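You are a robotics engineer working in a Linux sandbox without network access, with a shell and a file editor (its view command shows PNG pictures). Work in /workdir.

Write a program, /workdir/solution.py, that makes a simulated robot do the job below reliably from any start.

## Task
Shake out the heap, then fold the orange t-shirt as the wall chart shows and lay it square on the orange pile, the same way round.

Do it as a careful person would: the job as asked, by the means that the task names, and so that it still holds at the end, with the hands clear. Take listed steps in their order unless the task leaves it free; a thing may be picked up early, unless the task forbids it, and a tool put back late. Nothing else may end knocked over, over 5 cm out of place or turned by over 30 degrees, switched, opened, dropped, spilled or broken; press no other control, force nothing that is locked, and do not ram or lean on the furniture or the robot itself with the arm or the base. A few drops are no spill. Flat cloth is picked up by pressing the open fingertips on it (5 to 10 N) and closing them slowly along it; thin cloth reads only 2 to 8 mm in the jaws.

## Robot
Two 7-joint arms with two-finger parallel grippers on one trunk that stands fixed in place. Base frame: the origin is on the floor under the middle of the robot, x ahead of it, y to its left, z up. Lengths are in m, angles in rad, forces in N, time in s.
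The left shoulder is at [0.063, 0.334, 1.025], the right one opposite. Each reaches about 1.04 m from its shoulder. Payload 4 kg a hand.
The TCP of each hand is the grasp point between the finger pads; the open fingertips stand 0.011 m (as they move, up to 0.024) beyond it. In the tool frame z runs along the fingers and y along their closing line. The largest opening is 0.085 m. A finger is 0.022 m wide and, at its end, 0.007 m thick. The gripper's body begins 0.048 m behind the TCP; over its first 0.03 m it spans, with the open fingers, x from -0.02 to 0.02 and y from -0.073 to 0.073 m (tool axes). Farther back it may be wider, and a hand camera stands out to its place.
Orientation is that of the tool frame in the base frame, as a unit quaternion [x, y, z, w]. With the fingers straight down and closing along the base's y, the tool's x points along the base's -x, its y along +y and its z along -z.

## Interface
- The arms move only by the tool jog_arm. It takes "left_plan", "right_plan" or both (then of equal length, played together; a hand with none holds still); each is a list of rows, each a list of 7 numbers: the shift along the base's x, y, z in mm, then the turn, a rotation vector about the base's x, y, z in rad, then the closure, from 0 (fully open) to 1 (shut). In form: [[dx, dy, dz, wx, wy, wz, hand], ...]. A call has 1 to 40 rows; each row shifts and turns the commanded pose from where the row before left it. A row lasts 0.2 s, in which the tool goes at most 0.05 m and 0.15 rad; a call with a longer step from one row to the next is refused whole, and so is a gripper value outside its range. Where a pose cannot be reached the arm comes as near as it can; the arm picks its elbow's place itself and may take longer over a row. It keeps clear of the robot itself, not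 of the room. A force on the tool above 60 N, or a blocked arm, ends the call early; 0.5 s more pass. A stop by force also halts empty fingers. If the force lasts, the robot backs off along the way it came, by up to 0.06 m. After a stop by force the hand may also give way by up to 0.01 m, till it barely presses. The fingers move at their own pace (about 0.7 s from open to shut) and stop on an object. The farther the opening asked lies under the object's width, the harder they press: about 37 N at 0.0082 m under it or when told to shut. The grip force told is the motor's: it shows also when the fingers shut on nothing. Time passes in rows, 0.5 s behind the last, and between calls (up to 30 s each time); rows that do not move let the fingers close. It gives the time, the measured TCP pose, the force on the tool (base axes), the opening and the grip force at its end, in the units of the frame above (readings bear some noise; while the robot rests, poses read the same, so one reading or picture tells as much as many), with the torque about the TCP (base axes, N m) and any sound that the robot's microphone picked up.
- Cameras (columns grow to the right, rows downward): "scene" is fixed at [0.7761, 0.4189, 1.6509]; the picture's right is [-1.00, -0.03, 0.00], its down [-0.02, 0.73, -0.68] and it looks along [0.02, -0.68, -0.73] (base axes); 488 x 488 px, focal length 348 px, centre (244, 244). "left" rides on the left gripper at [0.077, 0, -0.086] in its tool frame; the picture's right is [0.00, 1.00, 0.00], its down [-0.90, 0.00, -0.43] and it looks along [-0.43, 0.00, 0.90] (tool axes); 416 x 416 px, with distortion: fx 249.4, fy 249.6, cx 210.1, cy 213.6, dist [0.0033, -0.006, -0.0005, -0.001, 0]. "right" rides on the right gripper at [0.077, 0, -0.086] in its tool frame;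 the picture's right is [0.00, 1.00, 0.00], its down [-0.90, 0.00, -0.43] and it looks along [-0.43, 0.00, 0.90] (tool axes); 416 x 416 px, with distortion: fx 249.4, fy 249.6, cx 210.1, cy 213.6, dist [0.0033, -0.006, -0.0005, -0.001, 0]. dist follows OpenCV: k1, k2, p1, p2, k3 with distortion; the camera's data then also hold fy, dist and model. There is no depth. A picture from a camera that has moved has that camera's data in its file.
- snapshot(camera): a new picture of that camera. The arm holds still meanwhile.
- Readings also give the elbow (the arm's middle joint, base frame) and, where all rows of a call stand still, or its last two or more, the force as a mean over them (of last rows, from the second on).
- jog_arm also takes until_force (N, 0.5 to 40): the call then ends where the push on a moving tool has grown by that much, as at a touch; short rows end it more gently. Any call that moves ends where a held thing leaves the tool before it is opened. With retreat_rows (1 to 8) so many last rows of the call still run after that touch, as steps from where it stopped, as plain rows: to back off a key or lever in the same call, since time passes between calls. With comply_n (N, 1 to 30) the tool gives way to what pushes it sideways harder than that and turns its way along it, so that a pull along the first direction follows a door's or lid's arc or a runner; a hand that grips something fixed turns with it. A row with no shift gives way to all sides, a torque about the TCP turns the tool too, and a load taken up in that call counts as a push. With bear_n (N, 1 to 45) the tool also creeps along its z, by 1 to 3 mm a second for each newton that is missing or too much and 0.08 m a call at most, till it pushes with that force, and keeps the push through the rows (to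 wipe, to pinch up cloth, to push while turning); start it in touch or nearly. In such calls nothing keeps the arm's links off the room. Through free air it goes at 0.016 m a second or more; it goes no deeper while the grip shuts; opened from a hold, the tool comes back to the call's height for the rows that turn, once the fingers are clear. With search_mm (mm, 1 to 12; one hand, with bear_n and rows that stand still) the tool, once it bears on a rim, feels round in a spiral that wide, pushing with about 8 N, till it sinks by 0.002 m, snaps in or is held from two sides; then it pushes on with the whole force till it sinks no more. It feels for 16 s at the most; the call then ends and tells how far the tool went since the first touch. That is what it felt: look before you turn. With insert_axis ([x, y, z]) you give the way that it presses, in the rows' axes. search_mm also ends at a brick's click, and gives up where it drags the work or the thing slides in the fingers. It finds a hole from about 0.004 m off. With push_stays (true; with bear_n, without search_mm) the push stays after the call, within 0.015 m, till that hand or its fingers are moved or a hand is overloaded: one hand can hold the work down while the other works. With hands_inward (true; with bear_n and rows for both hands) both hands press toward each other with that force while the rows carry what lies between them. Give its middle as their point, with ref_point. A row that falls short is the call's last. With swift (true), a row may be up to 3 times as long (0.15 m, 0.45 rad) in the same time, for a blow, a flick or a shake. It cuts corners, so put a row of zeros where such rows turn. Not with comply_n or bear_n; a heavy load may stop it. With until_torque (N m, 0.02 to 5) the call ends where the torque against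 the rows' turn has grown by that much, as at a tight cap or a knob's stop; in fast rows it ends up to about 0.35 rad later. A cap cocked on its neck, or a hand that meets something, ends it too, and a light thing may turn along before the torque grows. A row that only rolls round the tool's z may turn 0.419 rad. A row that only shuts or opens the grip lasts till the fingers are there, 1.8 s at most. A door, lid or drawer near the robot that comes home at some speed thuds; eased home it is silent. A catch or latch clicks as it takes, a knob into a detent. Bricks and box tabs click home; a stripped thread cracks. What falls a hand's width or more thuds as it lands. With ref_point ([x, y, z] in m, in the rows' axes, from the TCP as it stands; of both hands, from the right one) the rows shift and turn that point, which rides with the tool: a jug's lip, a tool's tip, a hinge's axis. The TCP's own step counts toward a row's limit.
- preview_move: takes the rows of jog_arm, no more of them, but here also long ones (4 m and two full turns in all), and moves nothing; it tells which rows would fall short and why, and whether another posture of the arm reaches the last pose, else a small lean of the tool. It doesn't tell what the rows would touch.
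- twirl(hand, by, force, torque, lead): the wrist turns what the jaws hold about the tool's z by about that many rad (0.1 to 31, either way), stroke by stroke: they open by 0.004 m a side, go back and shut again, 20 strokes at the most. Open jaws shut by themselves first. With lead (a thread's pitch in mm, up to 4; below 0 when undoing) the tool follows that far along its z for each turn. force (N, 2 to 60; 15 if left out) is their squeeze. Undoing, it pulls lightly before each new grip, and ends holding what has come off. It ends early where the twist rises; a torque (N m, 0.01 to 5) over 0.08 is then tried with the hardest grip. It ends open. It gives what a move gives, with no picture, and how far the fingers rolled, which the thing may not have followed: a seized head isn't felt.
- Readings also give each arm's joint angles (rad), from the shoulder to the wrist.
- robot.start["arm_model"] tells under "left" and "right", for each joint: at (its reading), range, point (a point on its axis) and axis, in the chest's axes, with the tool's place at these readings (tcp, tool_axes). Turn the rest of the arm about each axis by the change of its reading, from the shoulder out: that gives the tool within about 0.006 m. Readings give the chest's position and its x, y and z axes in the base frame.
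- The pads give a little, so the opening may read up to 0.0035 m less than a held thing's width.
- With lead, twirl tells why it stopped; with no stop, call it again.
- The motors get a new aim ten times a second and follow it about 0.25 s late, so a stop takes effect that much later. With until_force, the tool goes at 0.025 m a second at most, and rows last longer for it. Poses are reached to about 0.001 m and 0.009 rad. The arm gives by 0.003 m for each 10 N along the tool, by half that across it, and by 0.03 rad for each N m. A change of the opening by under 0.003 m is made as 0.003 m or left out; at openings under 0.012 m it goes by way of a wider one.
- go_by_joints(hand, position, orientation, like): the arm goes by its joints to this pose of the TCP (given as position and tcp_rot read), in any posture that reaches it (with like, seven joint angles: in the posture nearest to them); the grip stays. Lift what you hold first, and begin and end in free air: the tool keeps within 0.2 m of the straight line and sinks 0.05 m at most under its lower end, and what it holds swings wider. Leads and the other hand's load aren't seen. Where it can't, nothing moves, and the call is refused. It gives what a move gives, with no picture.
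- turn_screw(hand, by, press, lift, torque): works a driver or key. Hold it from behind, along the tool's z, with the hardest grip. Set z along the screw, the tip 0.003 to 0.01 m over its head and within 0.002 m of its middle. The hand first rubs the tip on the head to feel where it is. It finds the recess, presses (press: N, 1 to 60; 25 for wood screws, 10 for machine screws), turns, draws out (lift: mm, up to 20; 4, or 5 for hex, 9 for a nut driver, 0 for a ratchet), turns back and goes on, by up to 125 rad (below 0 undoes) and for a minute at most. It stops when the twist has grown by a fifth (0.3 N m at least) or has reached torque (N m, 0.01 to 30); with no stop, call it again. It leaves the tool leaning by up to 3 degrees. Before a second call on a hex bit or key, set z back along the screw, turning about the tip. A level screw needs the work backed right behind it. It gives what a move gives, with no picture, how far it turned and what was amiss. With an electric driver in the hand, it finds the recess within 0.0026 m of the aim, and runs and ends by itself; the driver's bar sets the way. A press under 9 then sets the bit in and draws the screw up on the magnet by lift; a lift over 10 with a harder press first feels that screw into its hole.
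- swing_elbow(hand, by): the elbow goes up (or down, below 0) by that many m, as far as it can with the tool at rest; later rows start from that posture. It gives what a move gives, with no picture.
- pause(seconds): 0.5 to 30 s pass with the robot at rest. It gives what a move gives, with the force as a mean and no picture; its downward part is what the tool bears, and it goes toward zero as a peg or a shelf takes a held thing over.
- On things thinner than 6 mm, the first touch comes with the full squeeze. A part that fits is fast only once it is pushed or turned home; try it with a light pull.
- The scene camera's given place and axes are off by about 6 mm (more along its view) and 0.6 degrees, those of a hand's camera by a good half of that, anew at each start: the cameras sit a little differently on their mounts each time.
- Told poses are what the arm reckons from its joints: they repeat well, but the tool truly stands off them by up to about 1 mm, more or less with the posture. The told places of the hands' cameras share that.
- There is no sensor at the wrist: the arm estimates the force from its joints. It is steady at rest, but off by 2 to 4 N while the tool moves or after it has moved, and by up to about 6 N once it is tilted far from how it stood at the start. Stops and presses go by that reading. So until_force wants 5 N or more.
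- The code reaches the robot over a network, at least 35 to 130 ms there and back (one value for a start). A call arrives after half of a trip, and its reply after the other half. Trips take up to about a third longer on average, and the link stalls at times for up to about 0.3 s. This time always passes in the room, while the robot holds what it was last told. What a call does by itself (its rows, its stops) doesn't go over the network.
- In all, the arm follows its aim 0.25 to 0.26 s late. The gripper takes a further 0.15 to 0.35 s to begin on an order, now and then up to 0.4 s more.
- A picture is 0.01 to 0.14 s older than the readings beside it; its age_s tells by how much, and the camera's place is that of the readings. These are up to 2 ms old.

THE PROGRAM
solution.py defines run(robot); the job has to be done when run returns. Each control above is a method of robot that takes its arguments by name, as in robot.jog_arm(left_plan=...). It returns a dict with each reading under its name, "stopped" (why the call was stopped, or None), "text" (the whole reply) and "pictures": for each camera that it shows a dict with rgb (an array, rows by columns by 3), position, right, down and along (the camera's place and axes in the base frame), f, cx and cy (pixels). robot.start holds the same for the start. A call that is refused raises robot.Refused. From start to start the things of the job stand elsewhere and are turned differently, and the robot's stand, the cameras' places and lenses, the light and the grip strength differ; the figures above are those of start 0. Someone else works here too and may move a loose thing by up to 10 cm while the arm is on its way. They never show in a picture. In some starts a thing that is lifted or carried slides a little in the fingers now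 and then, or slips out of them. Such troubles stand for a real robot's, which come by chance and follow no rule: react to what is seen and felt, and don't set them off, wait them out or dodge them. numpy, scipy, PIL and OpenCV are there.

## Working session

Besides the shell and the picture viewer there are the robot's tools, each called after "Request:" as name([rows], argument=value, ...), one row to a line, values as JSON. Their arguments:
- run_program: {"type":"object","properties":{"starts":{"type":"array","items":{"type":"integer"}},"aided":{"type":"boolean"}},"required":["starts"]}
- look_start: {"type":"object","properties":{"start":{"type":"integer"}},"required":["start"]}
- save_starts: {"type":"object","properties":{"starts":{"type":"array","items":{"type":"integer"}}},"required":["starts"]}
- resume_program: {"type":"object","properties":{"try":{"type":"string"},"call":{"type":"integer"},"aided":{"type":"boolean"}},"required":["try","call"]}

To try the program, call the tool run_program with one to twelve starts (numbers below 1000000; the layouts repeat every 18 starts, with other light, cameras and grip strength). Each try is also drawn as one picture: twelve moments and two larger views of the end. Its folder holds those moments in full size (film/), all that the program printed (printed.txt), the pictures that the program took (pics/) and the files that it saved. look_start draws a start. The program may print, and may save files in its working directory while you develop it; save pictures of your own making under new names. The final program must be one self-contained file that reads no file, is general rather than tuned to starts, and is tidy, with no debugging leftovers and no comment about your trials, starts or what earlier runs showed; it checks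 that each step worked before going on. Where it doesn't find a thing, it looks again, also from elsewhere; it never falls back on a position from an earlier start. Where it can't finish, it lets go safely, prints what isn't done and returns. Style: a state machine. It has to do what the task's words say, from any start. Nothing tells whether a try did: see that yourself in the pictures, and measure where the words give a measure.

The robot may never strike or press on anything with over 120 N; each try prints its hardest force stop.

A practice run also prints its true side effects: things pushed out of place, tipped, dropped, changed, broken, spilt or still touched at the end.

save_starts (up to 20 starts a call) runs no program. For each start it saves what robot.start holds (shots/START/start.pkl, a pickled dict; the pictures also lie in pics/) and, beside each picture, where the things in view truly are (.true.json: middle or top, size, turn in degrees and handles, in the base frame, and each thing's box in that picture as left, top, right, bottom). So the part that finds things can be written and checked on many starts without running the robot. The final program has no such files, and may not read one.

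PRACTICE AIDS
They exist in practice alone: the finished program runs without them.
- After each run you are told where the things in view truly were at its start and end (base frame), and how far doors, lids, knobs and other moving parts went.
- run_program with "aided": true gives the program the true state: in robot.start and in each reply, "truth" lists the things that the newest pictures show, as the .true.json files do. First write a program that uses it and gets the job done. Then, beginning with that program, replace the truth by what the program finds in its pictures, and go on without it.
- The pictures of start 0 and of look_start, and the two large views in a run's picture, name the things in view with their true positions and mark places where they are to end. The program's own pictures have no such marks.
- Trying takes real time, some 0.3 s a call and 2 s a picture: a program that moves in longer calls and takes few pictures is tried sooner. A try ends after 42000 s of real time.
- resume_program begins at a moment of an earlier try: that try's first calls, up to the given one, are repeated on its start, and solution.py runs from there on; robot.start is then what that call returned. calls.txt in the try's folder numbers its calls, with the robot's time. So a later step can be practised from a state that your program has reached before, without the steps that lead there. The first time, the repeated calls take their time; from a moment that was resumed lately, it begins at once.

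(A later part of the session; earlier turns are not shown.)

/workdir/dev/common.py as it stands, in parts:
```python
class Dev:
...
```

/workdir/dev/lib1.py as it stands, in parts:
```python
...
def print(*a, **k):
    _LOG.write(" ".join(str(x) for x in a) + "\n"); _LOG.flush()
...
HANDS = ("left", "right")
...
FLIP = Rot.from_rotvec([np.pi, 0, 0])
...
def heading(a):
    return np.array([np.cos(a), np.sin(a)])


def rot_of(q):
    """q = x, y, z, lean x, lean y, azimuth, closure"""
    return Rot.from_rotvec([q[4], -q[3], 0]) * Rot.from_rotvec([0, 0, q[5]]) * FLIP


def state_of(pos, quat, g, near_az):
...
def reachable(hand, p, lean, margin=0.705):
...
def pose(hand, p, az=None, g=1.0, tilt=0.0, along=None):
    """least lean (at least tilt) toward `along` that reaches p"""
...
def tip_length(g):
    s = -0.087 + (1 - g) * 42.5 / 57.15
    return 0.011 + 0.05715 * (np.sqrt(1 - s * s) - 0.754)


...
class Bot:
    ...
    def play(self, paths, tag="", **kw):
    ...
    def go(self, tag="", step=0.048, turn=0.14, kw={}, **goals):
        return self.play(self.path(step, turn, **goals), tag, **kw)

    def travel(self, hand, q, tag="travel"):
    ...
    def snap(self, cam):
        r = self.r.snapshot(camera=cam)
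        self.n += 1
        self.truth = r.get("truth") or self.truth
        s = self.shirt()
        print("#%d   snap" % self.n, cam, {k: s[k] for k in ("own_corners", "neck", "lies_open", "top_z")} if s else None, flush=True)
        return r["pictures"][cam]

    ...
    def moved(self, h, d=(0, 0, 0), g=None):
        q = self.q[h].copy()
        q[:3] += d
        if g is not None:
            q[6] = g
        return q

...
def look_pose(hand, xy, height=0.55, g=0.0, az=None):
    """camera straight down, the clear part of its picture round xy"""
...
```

```bash
cd /workdir && ls runs/019_start1 runs/019_start1/pics runs/019_start1/film && cat runs/019_start1/log.txt | cut -c1-220 | head -60; cat mont.py crop.py
```

```text
runs/019_start1:
calls.txt
f3.png
film
film.png
log.txt
pics
printed.txt
solution.py

runs/019_start1/film:
00_183s.png
01_183s.png
02_193s.png
03_193s.png
04_193s.png
05_207s.png
06_207s.png
07_219s.png
08_219s.png
09_219s.png
10_230s.png
11_230s.png

runs/019_start1/pics:
098_right.json
098_right.png
106_left.json
106_left.png
107_right.json
107_right.png
113_right.json
113_right.png
115_left.json
115_left.png
wall 23:36:10
#1 [   2.6 real  187.4 sim] travel like [ 0.7  1.3  0.   0.4  0.   0.9 -0. ]
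       l [0.7593, -0.215, 0.853] err [ 0.    -0.001 -0.   ] F [0.2, 0.0, 2.2] w 0.018 q [ 0.7  1.3  0.   0.4 -0.   0.9 -0. ]
#2 [   4.9 real  191.2 sim] travel like [-0.1  1.   0.   1.  -0.3  1.   0.9]
       r [0.7642, -0.3571, 0.8534] err [ 0. -0.  0.] F [0.3, -0.1, -1.9] w 0.0852 q [-0.1  1.  -0.   1.  -0.2  1.   0.9]
#3 [   8.8 real  193.2 sim] to pinch
       l [0.759, -0.2149, 0.7742] err [-0.    -0.     0.001] F [0.6, -0.4, 1.3] w 0.0473 q [ 0.7  1.4  0.   0.5 -0.   0.7  0. ]
       r [0.7639, -0.3567, 0.7736] err [-0.  0.  0.] F [1.2, 0.6, -0.3] w 0.0473 q [-0.2  1.1 -0.   1.  -0.2  0.8  0.9]
#4 [  94.3 real  201.8 sim] pinch
       l [0.759, -0.2172, 0.7695] err [-0.    -0.003 -0.004] F [-1.1, -1.6, 7.5] w 0.0036 q [ 0.7  1.4  0.   0.5 -0.   0.7  0. ]
       r [0.7649, -0.353, 0.7694] err [ 0.001  0.004 -0.004] F [-2.5, 3.2, 6.3] w 0.0067 q [-0.2  1.1 -0.1  1.1 -0.2  0.8  0.9]
#5 [ 144.0 real  206.6 sim] fold
       l [0.4202, -0.2057, 0.7928] err [-0.001  0.002 -0.006] F [0.5, -3.7, 3.1] w 0.0036 q [ 1.2  0.8  0.3  1.8  0.  -0.2 -0.5]
       r [0.4191, -0.3699, 0.7927] err [-0.002 -0.002 -0.006] F [1.1, 4.4, -1.4] w 0.0067 q [-1.3  1.  -0.9  2.4 -0.7 -0.   2.1]
#6   snap left {'own_corners': [[0.443, -0.235, 0.782], [0.439, -0.341, 0.789], [0.456, -0.293, 0.766], [0.436, -0.245, 0.749]], 'neck': [0.385, -0.302, 0.72], 'lies_open': 0.24, 'top_z': 0.795}
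#7   snap right {'own_corners': [[0.443, -0.235, 0.782], [0.439, -0.341, 0.789], [0.456, -0.293, 0.766], [0.436, -0.245, 0.749]], 'neck': [0.385, -0.302, 0.72], 'lies_open': 0.25, 'top_z': 0.795}
#8 [ 169.2 real  209.3 sim] let go
       l [0.3832, -0.186, 0.8921] err [ 0.     0.003 -0.007] F [0.0, 0.2, 2.1] w 0.0256 q [ 1.4  0.6  0.4  1.9 -0.   0.  -0.4]
       r [0.3807, -0.3898, 0.8929] err [-0.002 -0.004 -0.007] F [2.5, 1.1, -1.7] w 0.0256 q [-1.6  0.6 -1.   2.4 -0.5  0.4  1.8]
#9 [ 172.5 real  212.5 sim] travel like [ 0.5  0.3  0.   1.8 -0.1  0.7  0.2]
       l [0.5, 0.0997, 0.9702] err [ 0. -0.  0.] F [1.0, 0.4, 1.0] w 0.0256 q [ 0.5  0.3  0.   1.8 -0.1  0.7  0.2]
#10 [ 176.1 real  218.9 sim] travel like [ 0.2 -0.2  0.   2.2  0.1  0.8 -0.2]
       r [0.3887, -0.2999, 1.0499] err [-0.     0.     0.001] F [-0.1, 0.3, -2.5] w 0.0256 q [ 0.2 -0.2  0.   2.1  0.1  0.8 -0.2]
#11 [ 177.2 real  220.8 sim] open
       r [0.389, -0.2999, 1.0498] err [0.    0.    0.001] F [0.6, -0.6, -2.3] w 0.0848 q [ 0.2 -0.2  0.   2.1  0.1  0.8 -0.2]
#12   snap right {'own_corners': [[0.433, -0.248, 0.785], [0.426, -0.333, 0.791], [0.457, -0.293, 0.766], [0.436, -0.245, 0.75]], 'neck': [0.387, -0.302, 0.719], 'lies_open': 0.24, 'top_z': 0.796}
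area f3 0.032448 0.24
edges [[0, 0], [0, 0], [0, 0], [-0.192, -0.382], [-0.194, -0.382], [-0.188, -0.384]] x 0.5660000000000001
#13 [ 182.1 real  230.1 sim] travel like [ 0.1  1.1  0.   2.  -1.6  1.4  3.1]
       l [0.4601, 0.0003, 0.8395] err [ 0.  0. -0.] F [-0.9, 0.1, 5.6] w 0.0256 q [ 0.2  1.1  0.2  2.  -1.7  1.6  3.1]
#14   snap left {'own_corners': [[0.433, -0.248, 0.785], [0.426, -0.333, 0.791], [0.457, -0.293, 0.766], [0.436, -0.245, 0.75]], 'neck': [0.387, -0.302, 0.719], 'lies_open': 0.24, 'top_z': 0.796}
import sys,glob,cv2,numpy as np
from PIL import Image
# usage: mont.py out width cols files...
out,size,cols=sys.argv[1],int(sys.argv[2]),int(sys.argv[3])
ims=[]
for f in sys.argv[4:]:
    try: im=np.array(Image.open(f).convert('RGB'))
    except Exception: im=np.zeros((10,20,3),np.uint8)
    h,w=im.shape[:2]; s=size/w
    c=cv2.resize(im,(size,int(h*s)),interpolation=cv2.INTER_CUBIC if s>1 else cv2.INTER_AREA)
    parts=f.split('/'); lab=(parts[1].split('start')[-1]+':' if parts[0]=='runs' else '')+parts[-1][:-4]
    cv2.putText(c,lab,(3,14),0,0.45,(0,0,0),3); cv2.putText(c,lab,(3,14),0,0.45,(255,255,255),1)
    ims.append(c)
while len(ims)%cols: ims.append(np.zeros((5,size,3),np.uint8))
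rows=[]
for i in range(0,len(ims),cols):
    H=max(a.shape[0] for a in ims[i:i+cols])
    rows.append(np.hstack([np.vstack([a,np.zeros((H-a.shape[0],size,3),np.uint8)]) for a in ims[i:i+cols]]))
Image.fromarray(np.vstack(rows)).save(out)
import sys,numpy as np,cv2
from PIL import Image
# crop ortho pictures to the mat: crop.py out scale cols files
out,sc,cols=sys.argv[1],float(sys.argv[2]),int(sys.argv[3])
ims=[]
for f in sys.argv[4:]:
    try: im=np.array(Image.open(f).convert('RGB'))[60:325,160:480]
    except Exception: im=np.zeros((265,320,3),np.uint8)
    c=cv2.resize(im,None,fx=sc,fy=sc,interpolation=cv2.INTER_CUBIC if sc>1 else cv2.INTER_AREA)
    parts=f.split('/'); lab=(parts[1].split('start')[-1]+':' if parts[0]=='runs' else '')+parts[-1][:-4]
    cv2.putText(c,lab,(3,14),0,0.45,(0,0,0),3); cv2.putText(c,lab,(3,14),0,0.45,(255,255,255),1)
    ims.append(c)
while len(ims)%cols: ims.append(np.zeros_like(ims[0]))
Image.fromarray(np.vstack([np.hstack(ims[i:i+cols]) for i in range(0,len(ims),cols)])).save(out)
```

View /workdir/start0/pics/000_scene.png

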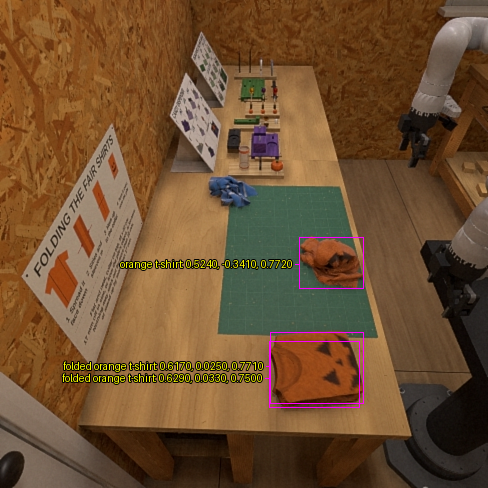

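```bash
cd /workdir && python3 mont.py m.png 500 2 runs/019_start1/pics/106_left.png runs/019_start1/pics/107_right.png runs/019_start1/pics/113_right.png runs/019_start1/pics/115_left.png
```

```text
(no output)
```

View /workdir/m.png

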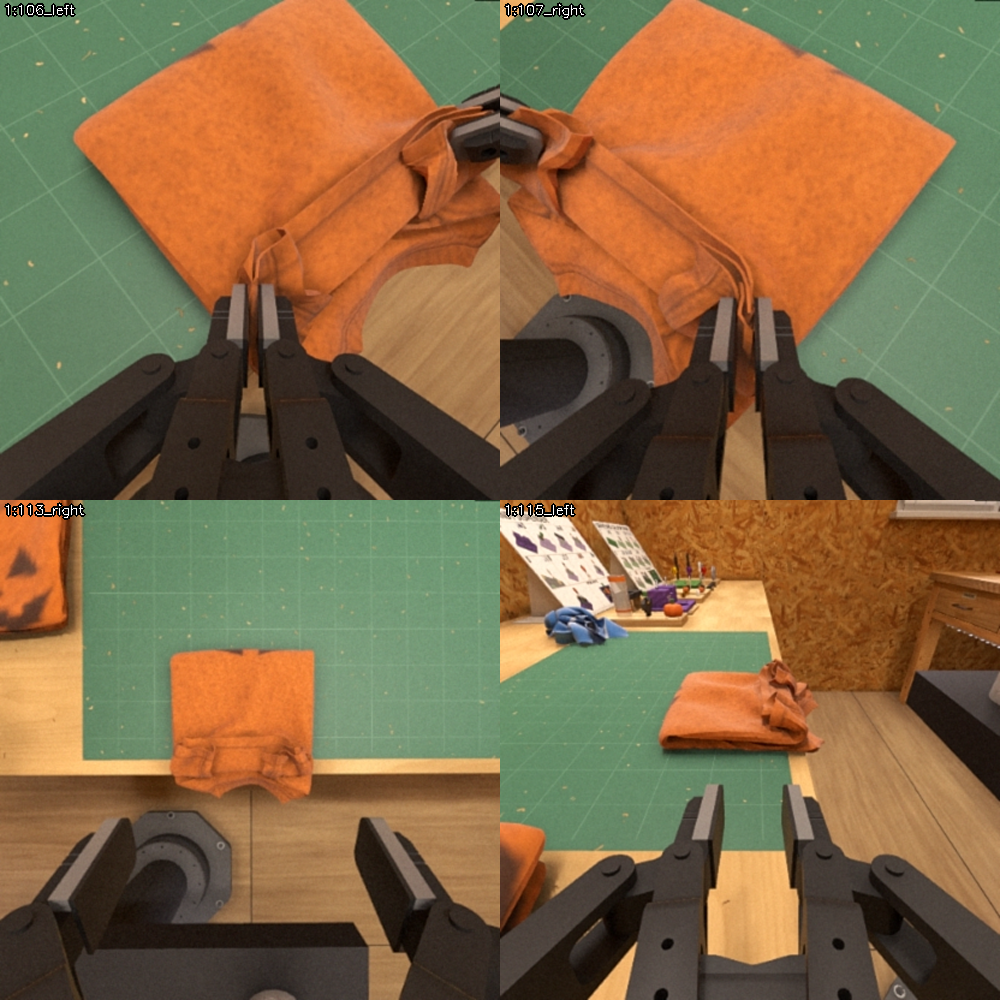

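```bash
cd /workdir && python3 -c "
import json,glob
for s in range(18):
    f=glob.glob('shots/%d/pics/*scene.true.json'%s)[0]
    T=json.load(open(f)); T=T if isinstance(T,list) else T.get('things',T)
    print(s,[(t['centre'],t.get('yaw'),t.get('size')) for t in T if t['name'].startswith('folded')])
print(T[0])
"; cat runs/019_start1/calls.txt | tail -5 | cut -c1-200
```

```text
0 [([0.617, 0.025, 0.771], -84.0, [0.189, 0.229, 0.021]), ([0.629, 0.033, 0.75], -87.0, [0.189, 0.229, 0.021])]
1 [([0.701, 0.025, 0.771], -87.0, [0.189, 0.229, 0.021])]
2 [([0.581, -0.001, 0.771], -86.0, [0.189, 0.229, 0.021]), ([0.593, 0.005, 0.75], -89.0, [0.189, 0.229, 0.021])]
3 [([0.607, -0.037, 0.771], -89.0, [0.189, 0.229, 0.021]), ([0.617, -0.033, 0.75], -92.0, [0.189, 0.229, 0.021])]
4 [([0.695, -0.03, 0.771], -64.0, [0.189, 0.229, 0.021]), ([0.702, -0.025, 0.75], -66.0, [0.189, 0.229, 0.021])]
5 [([0.659, -0.035, 0.771], -66.0, [0.189, 0.229, 0.021]), ([0.667, -0.028, 0.75], -69.0, [0.189, 0.229, 0.021])]
6 [([0.61, -0.014, 0.771], -74.0, [0.189, 0.229, 0.021]), ([0.619, -0.002, 0.75], -77.0, [0.189, 0.229, 0.021])]
7 [([0.615, -0.007, 0.771], -101.0, [0.189, 0.229, 0.021]), ([0.625, -0.009, 0.75], -103.0, [0.189, 0.229, 0.021])]
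8 [([0.632, -0.044, 0.771], -101.0, [0.189, 0.229, 0.021]), ([0.642, -0.046, 0.75], -104.0, [0.189, 0.229, 0.021])]
9 [([0.631, -0.025, 0.771], -107.0, [0.189, 0.229, 0.021]), ([0.641, -0.024, 0.75], -110.0, [0.189, 0.229, 0.021])]
10 [([0.628, -0.032, 0.771], -110.0, [0.189, 0.229, 0.021]), ([0.637, -0.029, 0.75], -112.0, [0.189, 0.229, 0.021])]
11 [([0.681, -0.016, 0.771], -100.0, [0.189, 0.229, 0.021]), ([0.691, -0.019, 0.75], -103.0, [0.189, 0.229, 0.021])]
12 [([0.666, -0.019, 0.771], -73.0, [0.189, 0.229, 0.021]), ([0.675, -0.007, 0.75], -76.0, [0.189, 0.229, 0.021])]
13 [([0.66, -0.031, 0.771], -115.0, [0.189, 0.229, 0.021]), ([0.669, -0.026, 0.75], -117.0, [0.189, 0.229, 0.021])]
14 [([0.688, 0.003, 0.771], -108.0, [0.189, 0.229, 0.021]), ([0.698, 0.005, 0.75], -110.0, [0.189, 0.229, 0.021])]
15 [([0.642, -0.053, 0.771], -86.0, [0.189, 0.229, 0.021]), ([0.655, -0.047, 0.75], -88.0, [0.189, 0.229, 0.021])]
16 [([0.623, -0.04, 0.771], -66.0, [0.189, 0.229, 0.021]), ([0.631, -0.034, 0.75], -69.0, [0.189, 0.229, 0.021])]
17 [([0.614, -0.041, 0.771], -102.0, [0.189, 0.229, 0.021]), ([0.623, -0.042, 0.75], -105.0, [0.189, 0.229, 0.021])]
{'name': 'orange t-shirt', 'centre': [0.521, -0.337, 0.775], 'corners': [[0.417, -0.328, 0.747], [0.527, -0.456, 0.751], [0.627, -0.365, 0.742], [0.522, -0.243, 0.747]], 'top_z': 0.857, 'own_corners': [[0.528, -0.293, 0.741], [0.548, -0.343, 0.742], [0.531, -0.452, 0.741], [0.463, -0.297, 0.741]], 'lies_open': 0.18, 'neck': [0.521, -0.366, 0.796], 'box': [132, 310, 206, 381]}
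79 218.9 s go_by_joints
80 220.8 s jog_arm
81 220.9 s snapshot
82 230.1 s go_by_joints
83 230.2 s snapshot
```

```bash
cd /workdir && cat >> dev/common.py <<'EOF'


def tool(hand, tip, az, roll, pitch, g, more=None):
    """roll leans toward heading(az+90deg), pitch toward heading(az); pitch grows by sign `more` till it reaches"""
    for k in range(60):
        R = Rot.from_euler("ZXY", [az, roll, -(pitch + (more or 0) * 0.02 * k)]) * FLIP
        z = R.apply([0, 0, 1])
        q = state_of(np.asarray(tip, float) - z * tip_length(g), R.as_quat(), g, az)
        if reachable(hand, q[:3], q[3:5], 0.712):
            return q
        if not more:
            break
    print("UNREACHABLE", hand, np.round(tip, 3), az, roll, pitch)
    R = Rot.from_euler("ZXY", [az, roll, -pitch]) * FLIP
    return state_of(np.asarray(tip, float) - R.apply([0, 0, 1]) * tip_length(g), R.as_quat(), g, az)
EOF
cat > dev/e11.py <<'EOF'

def run(robot):
    D = Dev(robot); b = D.b
    xe, yc = 0.566, -0.287
    C, yaw = np.array([0.701, 0.025]), np.radians(3)
    S = {"left": 1, "right": -1}
    half, w, inset, tilt = 0.052, 0.056, 0.047, 0.2
    g = 1 - w / 0.0852
    def P(h, mid, z, a, fwd, side, gg, more=-1):
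        n = heading(a + np.pi / 2)
        return tool(h, [*(np.asarray(mid) + n * S[h] * half), z], a + S[h] * np.pi / 2, -S[h] * fwd, -side, gg, more)
    b.travel("left", pose("left", [0.5, 0.05, 0.97], 0.0, 0.0, 0.3))
    for h in ("right", "left"):
        b.travel(h, P(h, (xe - inset + w / 2, yc), 0.86, 0, -tilt, 0.2, g))
    b.go("down", **{h: [P(h, (xe - inset + w / 2, yc), 0.80, 0, -tilt, 0.2, g), P(h, (xe - inset + w / 2, yc), 0.757, 0, -tilt, 0.2, g)] for h in HANDS})
    b.snap("right")
    b.play({h: [b.moved(h, (-w / 2 * s * 0.8, 0, 0), g + (1 - g) * s) for s in [0, 0, 0, 0, .2, .4, .6, .8, 1]] for h in HANDS}, "pinch", bear_n=8, insert_axis=[0, 0, -1])
    b.snap("right")
    b.go("lift", **{h: [P(h, (0.50, yc), 0.85, 0, 0, 0.2, 1), P(h, (0.47, yc), 0.97, 0, 0, 0.2, 1), P(h, (0.52, yc), 1.05, 0, 0, 0.2, 1)] for h in HANDS})
    b.snap("scene")
    e = heading(yaw)
    top = 0.782
    b.go("carry", **{h: [P(h, C + e * 0.0, 1.05, yaw, 0.4, 0.2, 1), P(h, C + e * 0.145, 1.04, yaw, 0.8, 0.2, 1), P(h, C + e * 0.145, top + 0.175, yaw, 0.8, 0.2, 1)] for h in HANDS})
    b.snap("scene"); b.snap("right")
    b.go("lay", step=0.03, **{h: [P(h, C + e * 0.06, top + 0.155, yaw, 0.9, 0.2, 1), P(h, C - e * 0.05, top + 0.06, yaw, 1.0, 0.2, 1), P(h, C - e * 0.085, top + 0.025, yaw, 1.1, 0.2, 1)] for h in HANDS})
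    b.snap("scene"); b.snap("right")
    back = {h: -rot_of(b.q[h]).apply([0, 0, 1]) for h in HANDS}
    b.go("let go", step=0.02, **{h: [b.moved(h, g=0.65), b.moved(h, g=0.65), b.moved(h, g=0.65), b.moved(h, (*(-e * 0.05), 0.005), g=0.65), b.moved(h, (*(-e * 0.07), 0.09), g=0.65)] for h in HANDS})
    b.travel("left", pose("left", [0.45, 0.3, 0.97], 0.0, 0.0, 0.3))
    b.travel("right", look_pose("right", C, 0.40, az=0.4))
    b.snap("right")
    b.travel("right", pose("right", [0.66, -0.24, 0.84], 1.57, 0.0, 1.3))
    b.snap("right"); b.snap("scene")
EOF
cat dev/lib1.py dev/common.py dev/e11.py > solution.py
```

```text
(no output)
```

Request:
resume_program(try="019_start1", call=83, aided=true)

```text
start 1: the program ran to its end; ended at 289 s after 22 calls; force stops 0; side effects: none; picture: runs/020_start1/film.png
truly, at the start (base frame, m): orange t-shirt middle [0.521, -0.337, 0.775], its own corners (two of the hem, then the upper outer ends) [[0.528, -0.293, 0.741], [0.548, -0.343, 0.742], [0.531, -0.453, 0.741], [0.463, -0.297, 0.741]], the middle of its top edge [0.52, -0.367, 0.796], 18% lying open; pumpkin lid middle [0.686, -0.865, 0.777], turned -90.0 degrees; folded orange t-shirt middle [0.701, 0.025, 0.771], turned -87.0 degrees
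truly, at the end (base frame, m): orange t-shirt middle [0.677, 0.022, 0.794], its own corners (two of the hem, then the upper outer ends) [[0.783, 0.103, 0.793], [0.781, -0.005, 0.795], [0.703, 0.019, 0.786], [0.706, 0.073, 0.796]], the middle of its top edge [0.78, 0.019, 0.792], 28% lying open; folded orange t-shirt middle [0.701, 0.025, 0.771], turned -87.0 degrees; folded orange t-shirt middle [0.713, 0.031, 0.75], turned -89.0 degrees
```

```bash
cd /workdir && d=$(ls -d runs/020*) && cut -c1-200 $d/log.txt && python3 mont.py m.png 400 4 $d/pics/*.png
```

```text
wall 23:42:49
#1 [   7.2 real  242.1 sim] travel like [ 0.7  0.4  0.   1.6  0.2  0.9 -0.8]
       l [0.4999, 0.05, 0.9703] err [-0.  0.  0.] F [0.6, 0.5, 0.0] w 0.0256 q [ 0.7  0.4  0.   1.6  0.2  0.9 -0.8]
#2 [   9.7 real  246.3 sim] travel like [-0.1  0.7  0.   1.4 -0.2  1.3 -1.4]
       r [0.5508, -0.3433, 0.8791] err [-0. -0. -0.] F [-1.6, -0.2, -2.1] w 0.0848 q [-0.1  0.7  0.   1.4 -0.2  1.3 -1.4]
#3 [  12.6 real  251.1 sim] travel like [ 0.7  1.2  0.   0.5 -0.5  1.3 -2.2]
       l [0.5504, -0.2264, 0.878] err [-0.  0. -0.] F [-0.1, 0.6, 2.8] w 0.0256 q [ 0.7  1.1 -0.   0.6 -0.4  1.3 -2.2]
#4 [  15.8 real  252.3 sim] down
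       l [0.5516, -0.2283, 0.7775] err [ 0.001 -0.     0.002] F [-0.2, 1.2, 3.1] w 0.0556 q [ 0.7  1.3 -0.   0.5 -0.4  1.2 -2.2]
       r [0.5511, -0.3434, 0.7769] err [ 0. -0.  0.] F [-0.3, 0.8, -2.5] w 0.0559 q [-0.1  0.9  0.   1.4 -0.2  1.1 -1.3]
#5   snap right {'own_corners': [[0.433, -0.248, 0.785], [0.427, -0.333, 0.791], [0.457, -0.294, 0.766], [0.436, -0.245, 0.75]], 'neck': [0.387, -0.302, 0.719], 'lies_open': 0.24, 'top_z': 0.796}
#6 [  45.2 real  254.8 sim] pinch
       l [0.529, -0.2295, 0.7722] err [ 0.001 -0.002 -0.003] F [2.2, -0.5, 8.4] w 0.0089 q [ 0.7  1.2 -0.   0.7 -0.4  1.1 -2.1]
       r [0.5317, -0.3431, 0.7705] err [ 0.003 -0.    -0.006] F [2.5, 1.7, 10.0] w 0.0084 q [-0.1  0.9  0.   1.5 -0.2  1.  -1.3]
#7   snap right {'own_corners': [[0.436, -0.252, 0.785], [0.433, -0.335, 0.79], [0.462, -0.296, 0.764], [0.438, -0.248, 0.75]], 'neck': [0.386, -0.305, 0.722], 'lies_open': 0.21, 'top_z': 0.794}
#8 [  85.1 real  258.0 sim] lift
       l [0.5185, -0.2238, 1.0664] err [-0.002  0.001 -0.006] F [0.3, -0.7, 0.7] w 0.0079 q [ 0.8  0.9  0.1  0.5 -0.4  1.5 -2.3]
       r [0.5168, -0.3443, 1.0663] err [-0.003 -0.    -0.008] F [1.0, 1.4, -3.8] w 0.0079 q [-0.1  0.4  0.   1.3 -0.2  1.5 -1.4]
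#9   snap scene {'own_corners': [[0.49, -0.238, 0.87], [0.492, -0.324, 0.871], [0.486, -0.295, 0.966], [0.511, -0.251, 0.951]], 'neck': [0.522, -0.297, 0.87], 'lies_open': 0.1, 'top_z': 1.074}
#10 [ 130.0 real  261.4 sim] carry
       l [0.8241, 0.0906, 0.9677] err [-0.001  0.002 -0.006] F [1.2, -1.2, 0.4] w 0.0076 q [ 0.4  0.8  0.2  1.3 -0.2  0.3 -1.7]
       r [0.8281, -0.0259, 0.9676] err [-0.003 -0.001 -0.006] F [0.3, 1.8, -1.4] w 0.0076 q [ 0.4  0.8  0.1  1.1 -0.   0.4 -1.8]
#11   snap scene {'own_corners': [[0.84, 0.098, 0.771], [0.864, 0.0, 0.775], [0.835, 0.027, 0.858], [0.85, 0.08, 0.854]], 'neck': [0.874, 0.026, 0.784], 'lies_open': 0.08, 'top_z': 0.975}
#12   snap right {'own_corners': [[0.828, 0.097, 0.771], [0.845, 0.0, 0.772], [0.829, 0.027, 0.859], [0.845, 0.08, 0.854]], 'neck': [0.866, 0.026, 0.783], 'lies_open': 0.09, 'top_z': 0.975}
#13 [ 194.4 real  265.6 sim] lay
       l [0.5905, 0.078, 0.812] err [-0.001  0.002 -0.006] F [0.7, -1.2, 2.1] w 0.0076 q [ 0.8  1.   0.2  2.2 -0.4 -1.1 -1.8]
       r [0.5943, -0.0376, 0.8107] err [-0.003 -0.    -0.007] F [2.2, -0.5, -2.4] w 0.0076 q [ 0.9  1.   0.4  2.2 -0.3 -1.  -2. ]
#14   snap scene {'own_corners': [[0.782, 0.103, 0.793], [0.78, -0.005, 0.795], [0.703, 0.019, 0.786], [0.705, 0.073, 0.796]], 'neck': [0.779, 0.019, 0.792], 'lies_open': 0.27, 'top_z': 0.821}
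#15   snap right {'own_corners': [[0.782, 0.103, 0.793], [0.78, -0.005, 0.795], [0.703, 0.019, 0.786], [0.705, 0.073, 0.796]], 'neck': [0.779, 0.019, 0.792], 'lies_open': 0.27, 'top_z': 0.821}
#16 [ 223.9 real  269.1 sim] let go
       l [0.5198, 0.0742, 0.9016] err [-0.002  0.002 -0.006] F [0.3, 0.3, 1.9] w 0.0295 q [ 0.8  0.7  0.   2.4 -0.7 -1.1 -1.6]
       r [0.5233, -0.0416, 0.9006] err [-0.004 -0.    -0.007] F [1.7, 0.6, -1.9] w 0.0295 q [ 1.1  0.7  0.4  2.4 -0.4 -0.9 -1.9]
#17 [ 226.8 real  274.8 sim] travel like [ 0.1  0.1  0.   2.1  0.1  0.7 -0.2]
       l [0.4504, 0.3, 0.9699] err [ 0.  0. -0.] F [0.8, 0.0, 0.7] w 0.0295 q [ 0.1  0.1  0.   2.1  0.   0.7 -0.1]
#18 [ 229.7 real  280.5 sim] travel like [ 0.6  0.3  0.   1.6  0.1  0.8 -0.3]
       r [0.5496, -0.0388, 1.029] err [ 0.  0. -0.] F [0.5, -0.9, -1.0] w 0.0295 q [ 0.6  0.3 -0.   1.6  0.1  0.8 -0.2]
#19   snap right {'own_corners': [[0.783, 0.103, 0.793], [0.781, -0.005, 0.795], [0.703, 0.019, 0.786], [0.706, 0.073, 0.796]], 'neck': [0.78, 0.019, 0.792], 'lies_open': 0.28, 'top_z': 0.817}
#20 [ 234.6 real  288.9 sim] travel like [-0.3  1.3  0.   1.  -1.1  1.6  2.4]
       r [0.6601, -0.2399, 0.84] err [0. 0. 0.] F [0.8, 2.6, -3.9] w 0.0295 q [-0.4  1.3 -0.   1.  -1.1  1.6  2.4]
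#21   snap right {'own_corners': [[0.783, 0.103, 0.793], [0.781, -0.005, 0.795], [0.703, 0.019, 0.786], [0.706, 0.073, 0.796]], 'neck': [0.78, 0.019, 0.792], 'lies_open': 0.28, 'top_z': 0.817}
#22   snap scene {'own_corners': [[0.783, 0.103, 0.793], [0.781, -0.005, 0.795], [0.703, 0.019, 0.786], [0.706, 0.073, 0.796]], 'neck': [0.78, 0.019, 0.792], 'lies_open': 0.28, 'top_z': 0.817}
```

View /workdir/m.png

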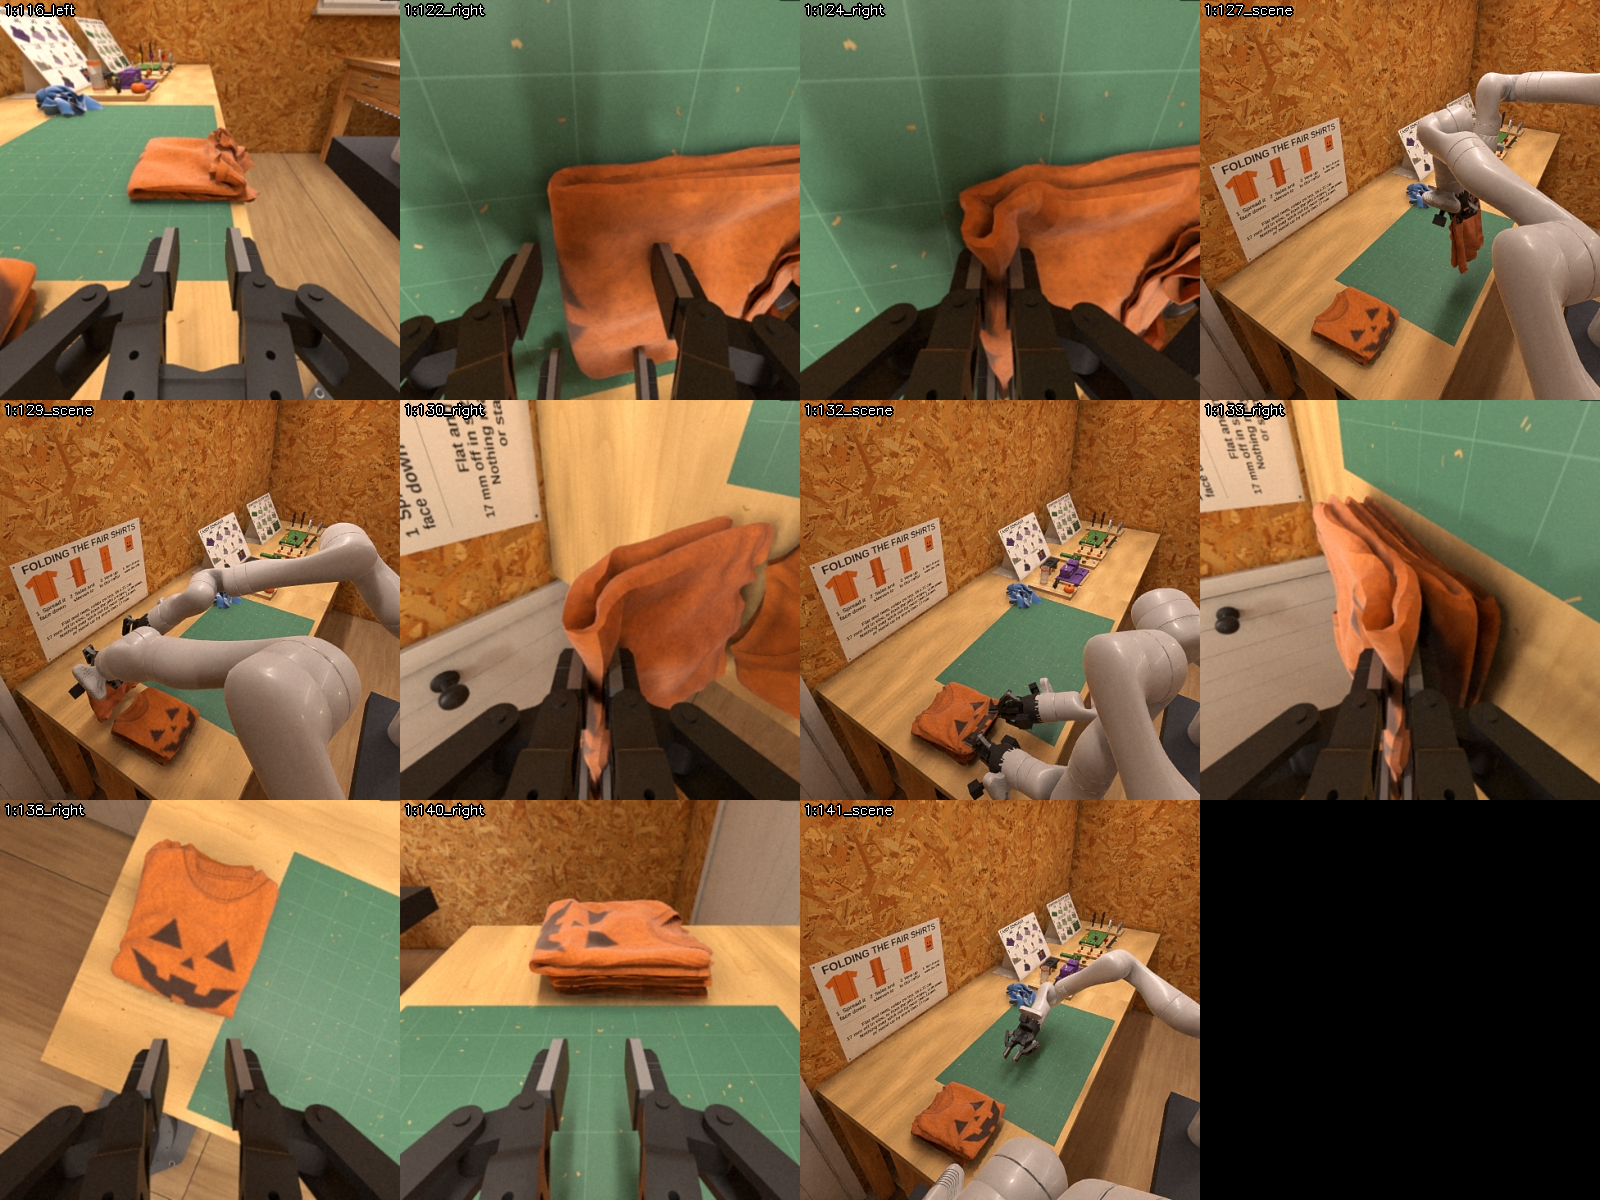

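```bash
cd /workdir && python3 - <<'EOF'
import cv2,numpy as np
a=cv2.imread('runs/020_start1/pics/138_right.png')[20:250,90:320]
b=cv2.imread('runs/020_start1/pics/140_right.png')[40:270,120:350]
cv2.imwrite('m.png',np.hstack([cv2.resize(x,(690,690),interpolation=cv2.INTER_CUBIC) for x in (a,b)]))
EOF
```

```text
(no output)
```

View /workdir/m.png

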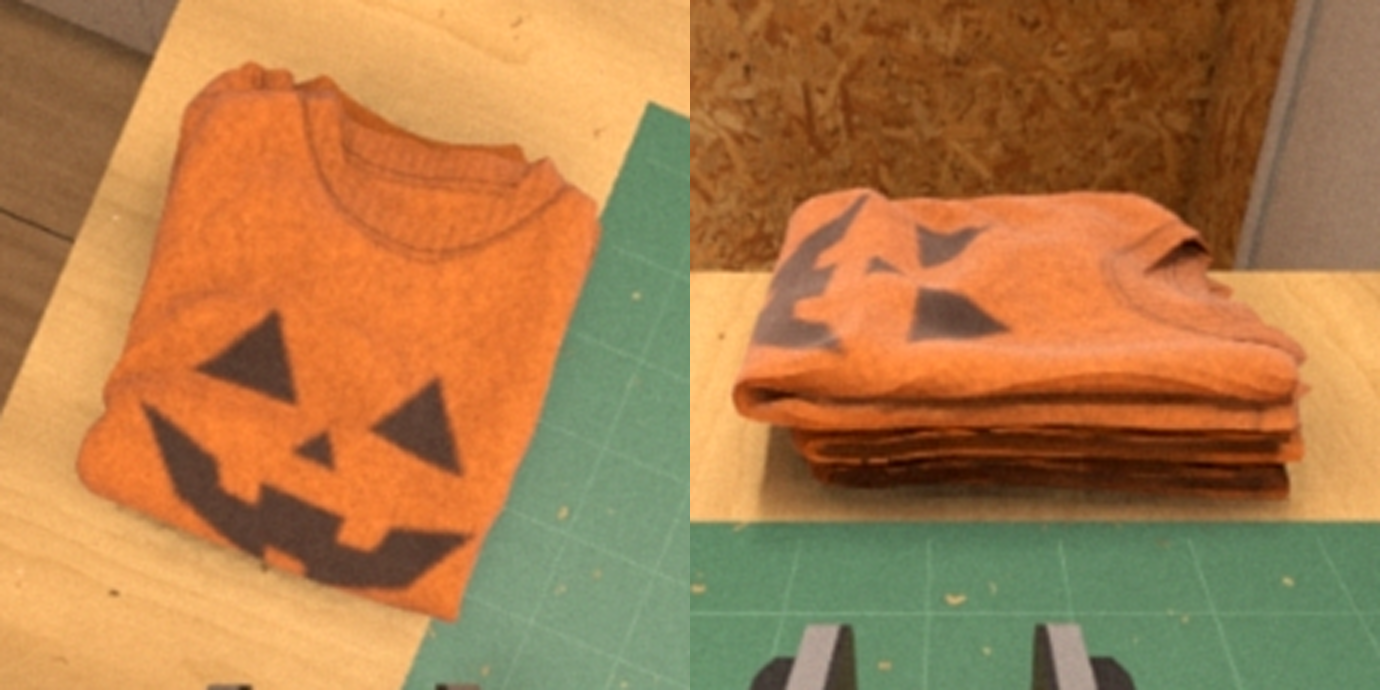

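View /workdir/runs/020_start1/film.png

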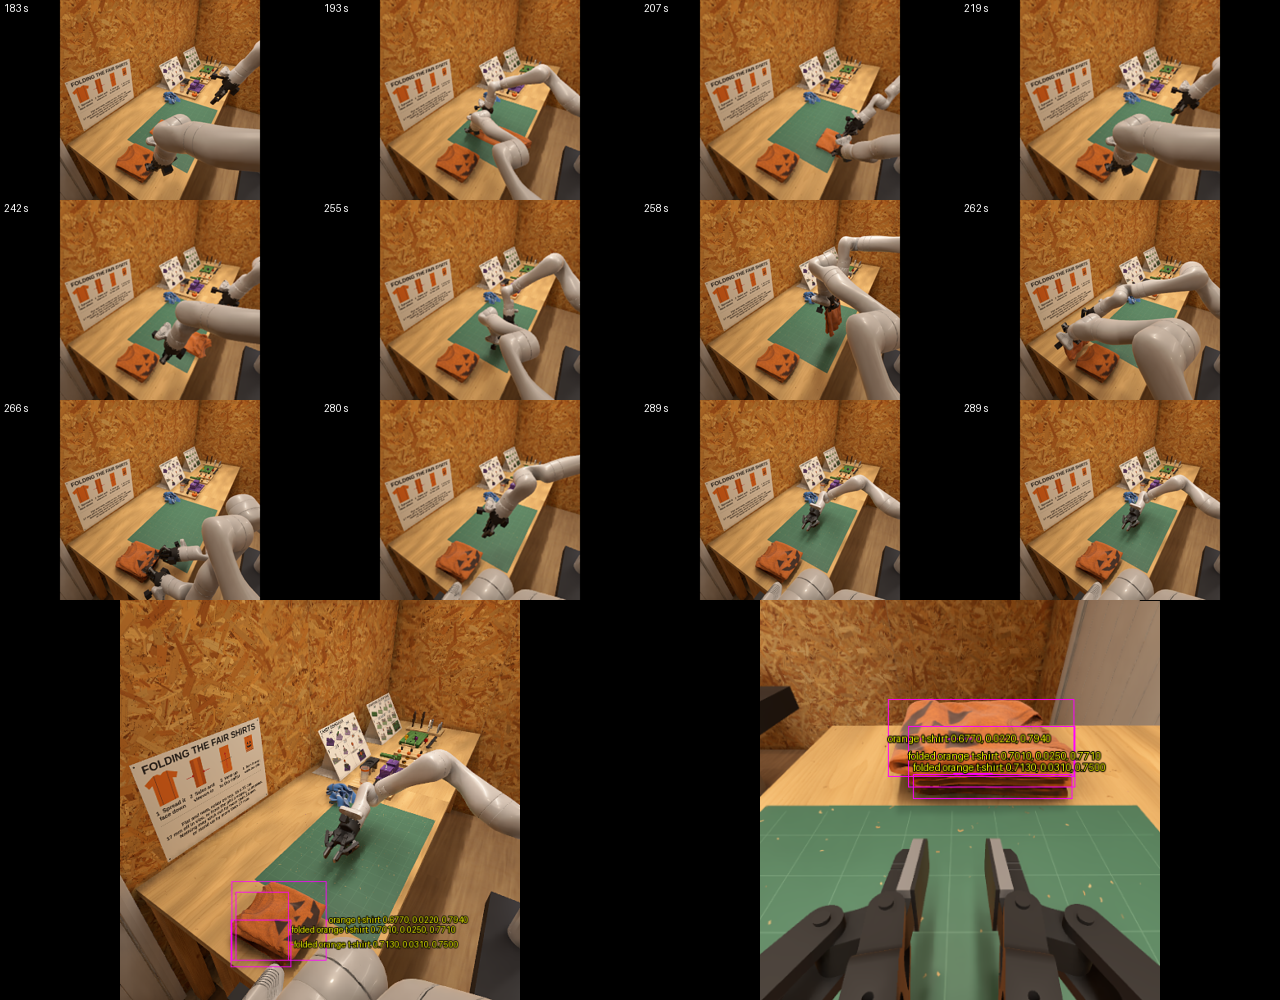

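```bash
cd /workdir && python3 crop.py m.png 0.85 6 runs/004_start*/o2.png runs/006_start*/o2.png && python3 crop.py m2.png 0.85 6 runs/004_start*/o3.png runs/006_start*/o3.png; grep -h "^area" runs/007_start*/log.txt | head -20; ls runs
```

```text
area s0 0.12906399999999998 0.9
area s1 0.12712 0.9
002_start0
003_start0
003_start1
003_start2
003_start3
003_start4
003_start5
004_start0
004_start1
004_start10
004_start11
004_start2
004_start3
004_start4
004_start5
004_start6
004_start7
004_start8
004_start9
005_start1
006_start18
006_start19
006_start20
006_start21
006_start22
006_start23
006_start24
006_start25
006_start26
006_start27
006_start28
006_start29
007_start1
008_start1
009_start1
010_start1
011_start1
012_start1
013_start1
014_start1
015_start1
016_start1
017_start1
018_start1
019_start1
020_start1
```

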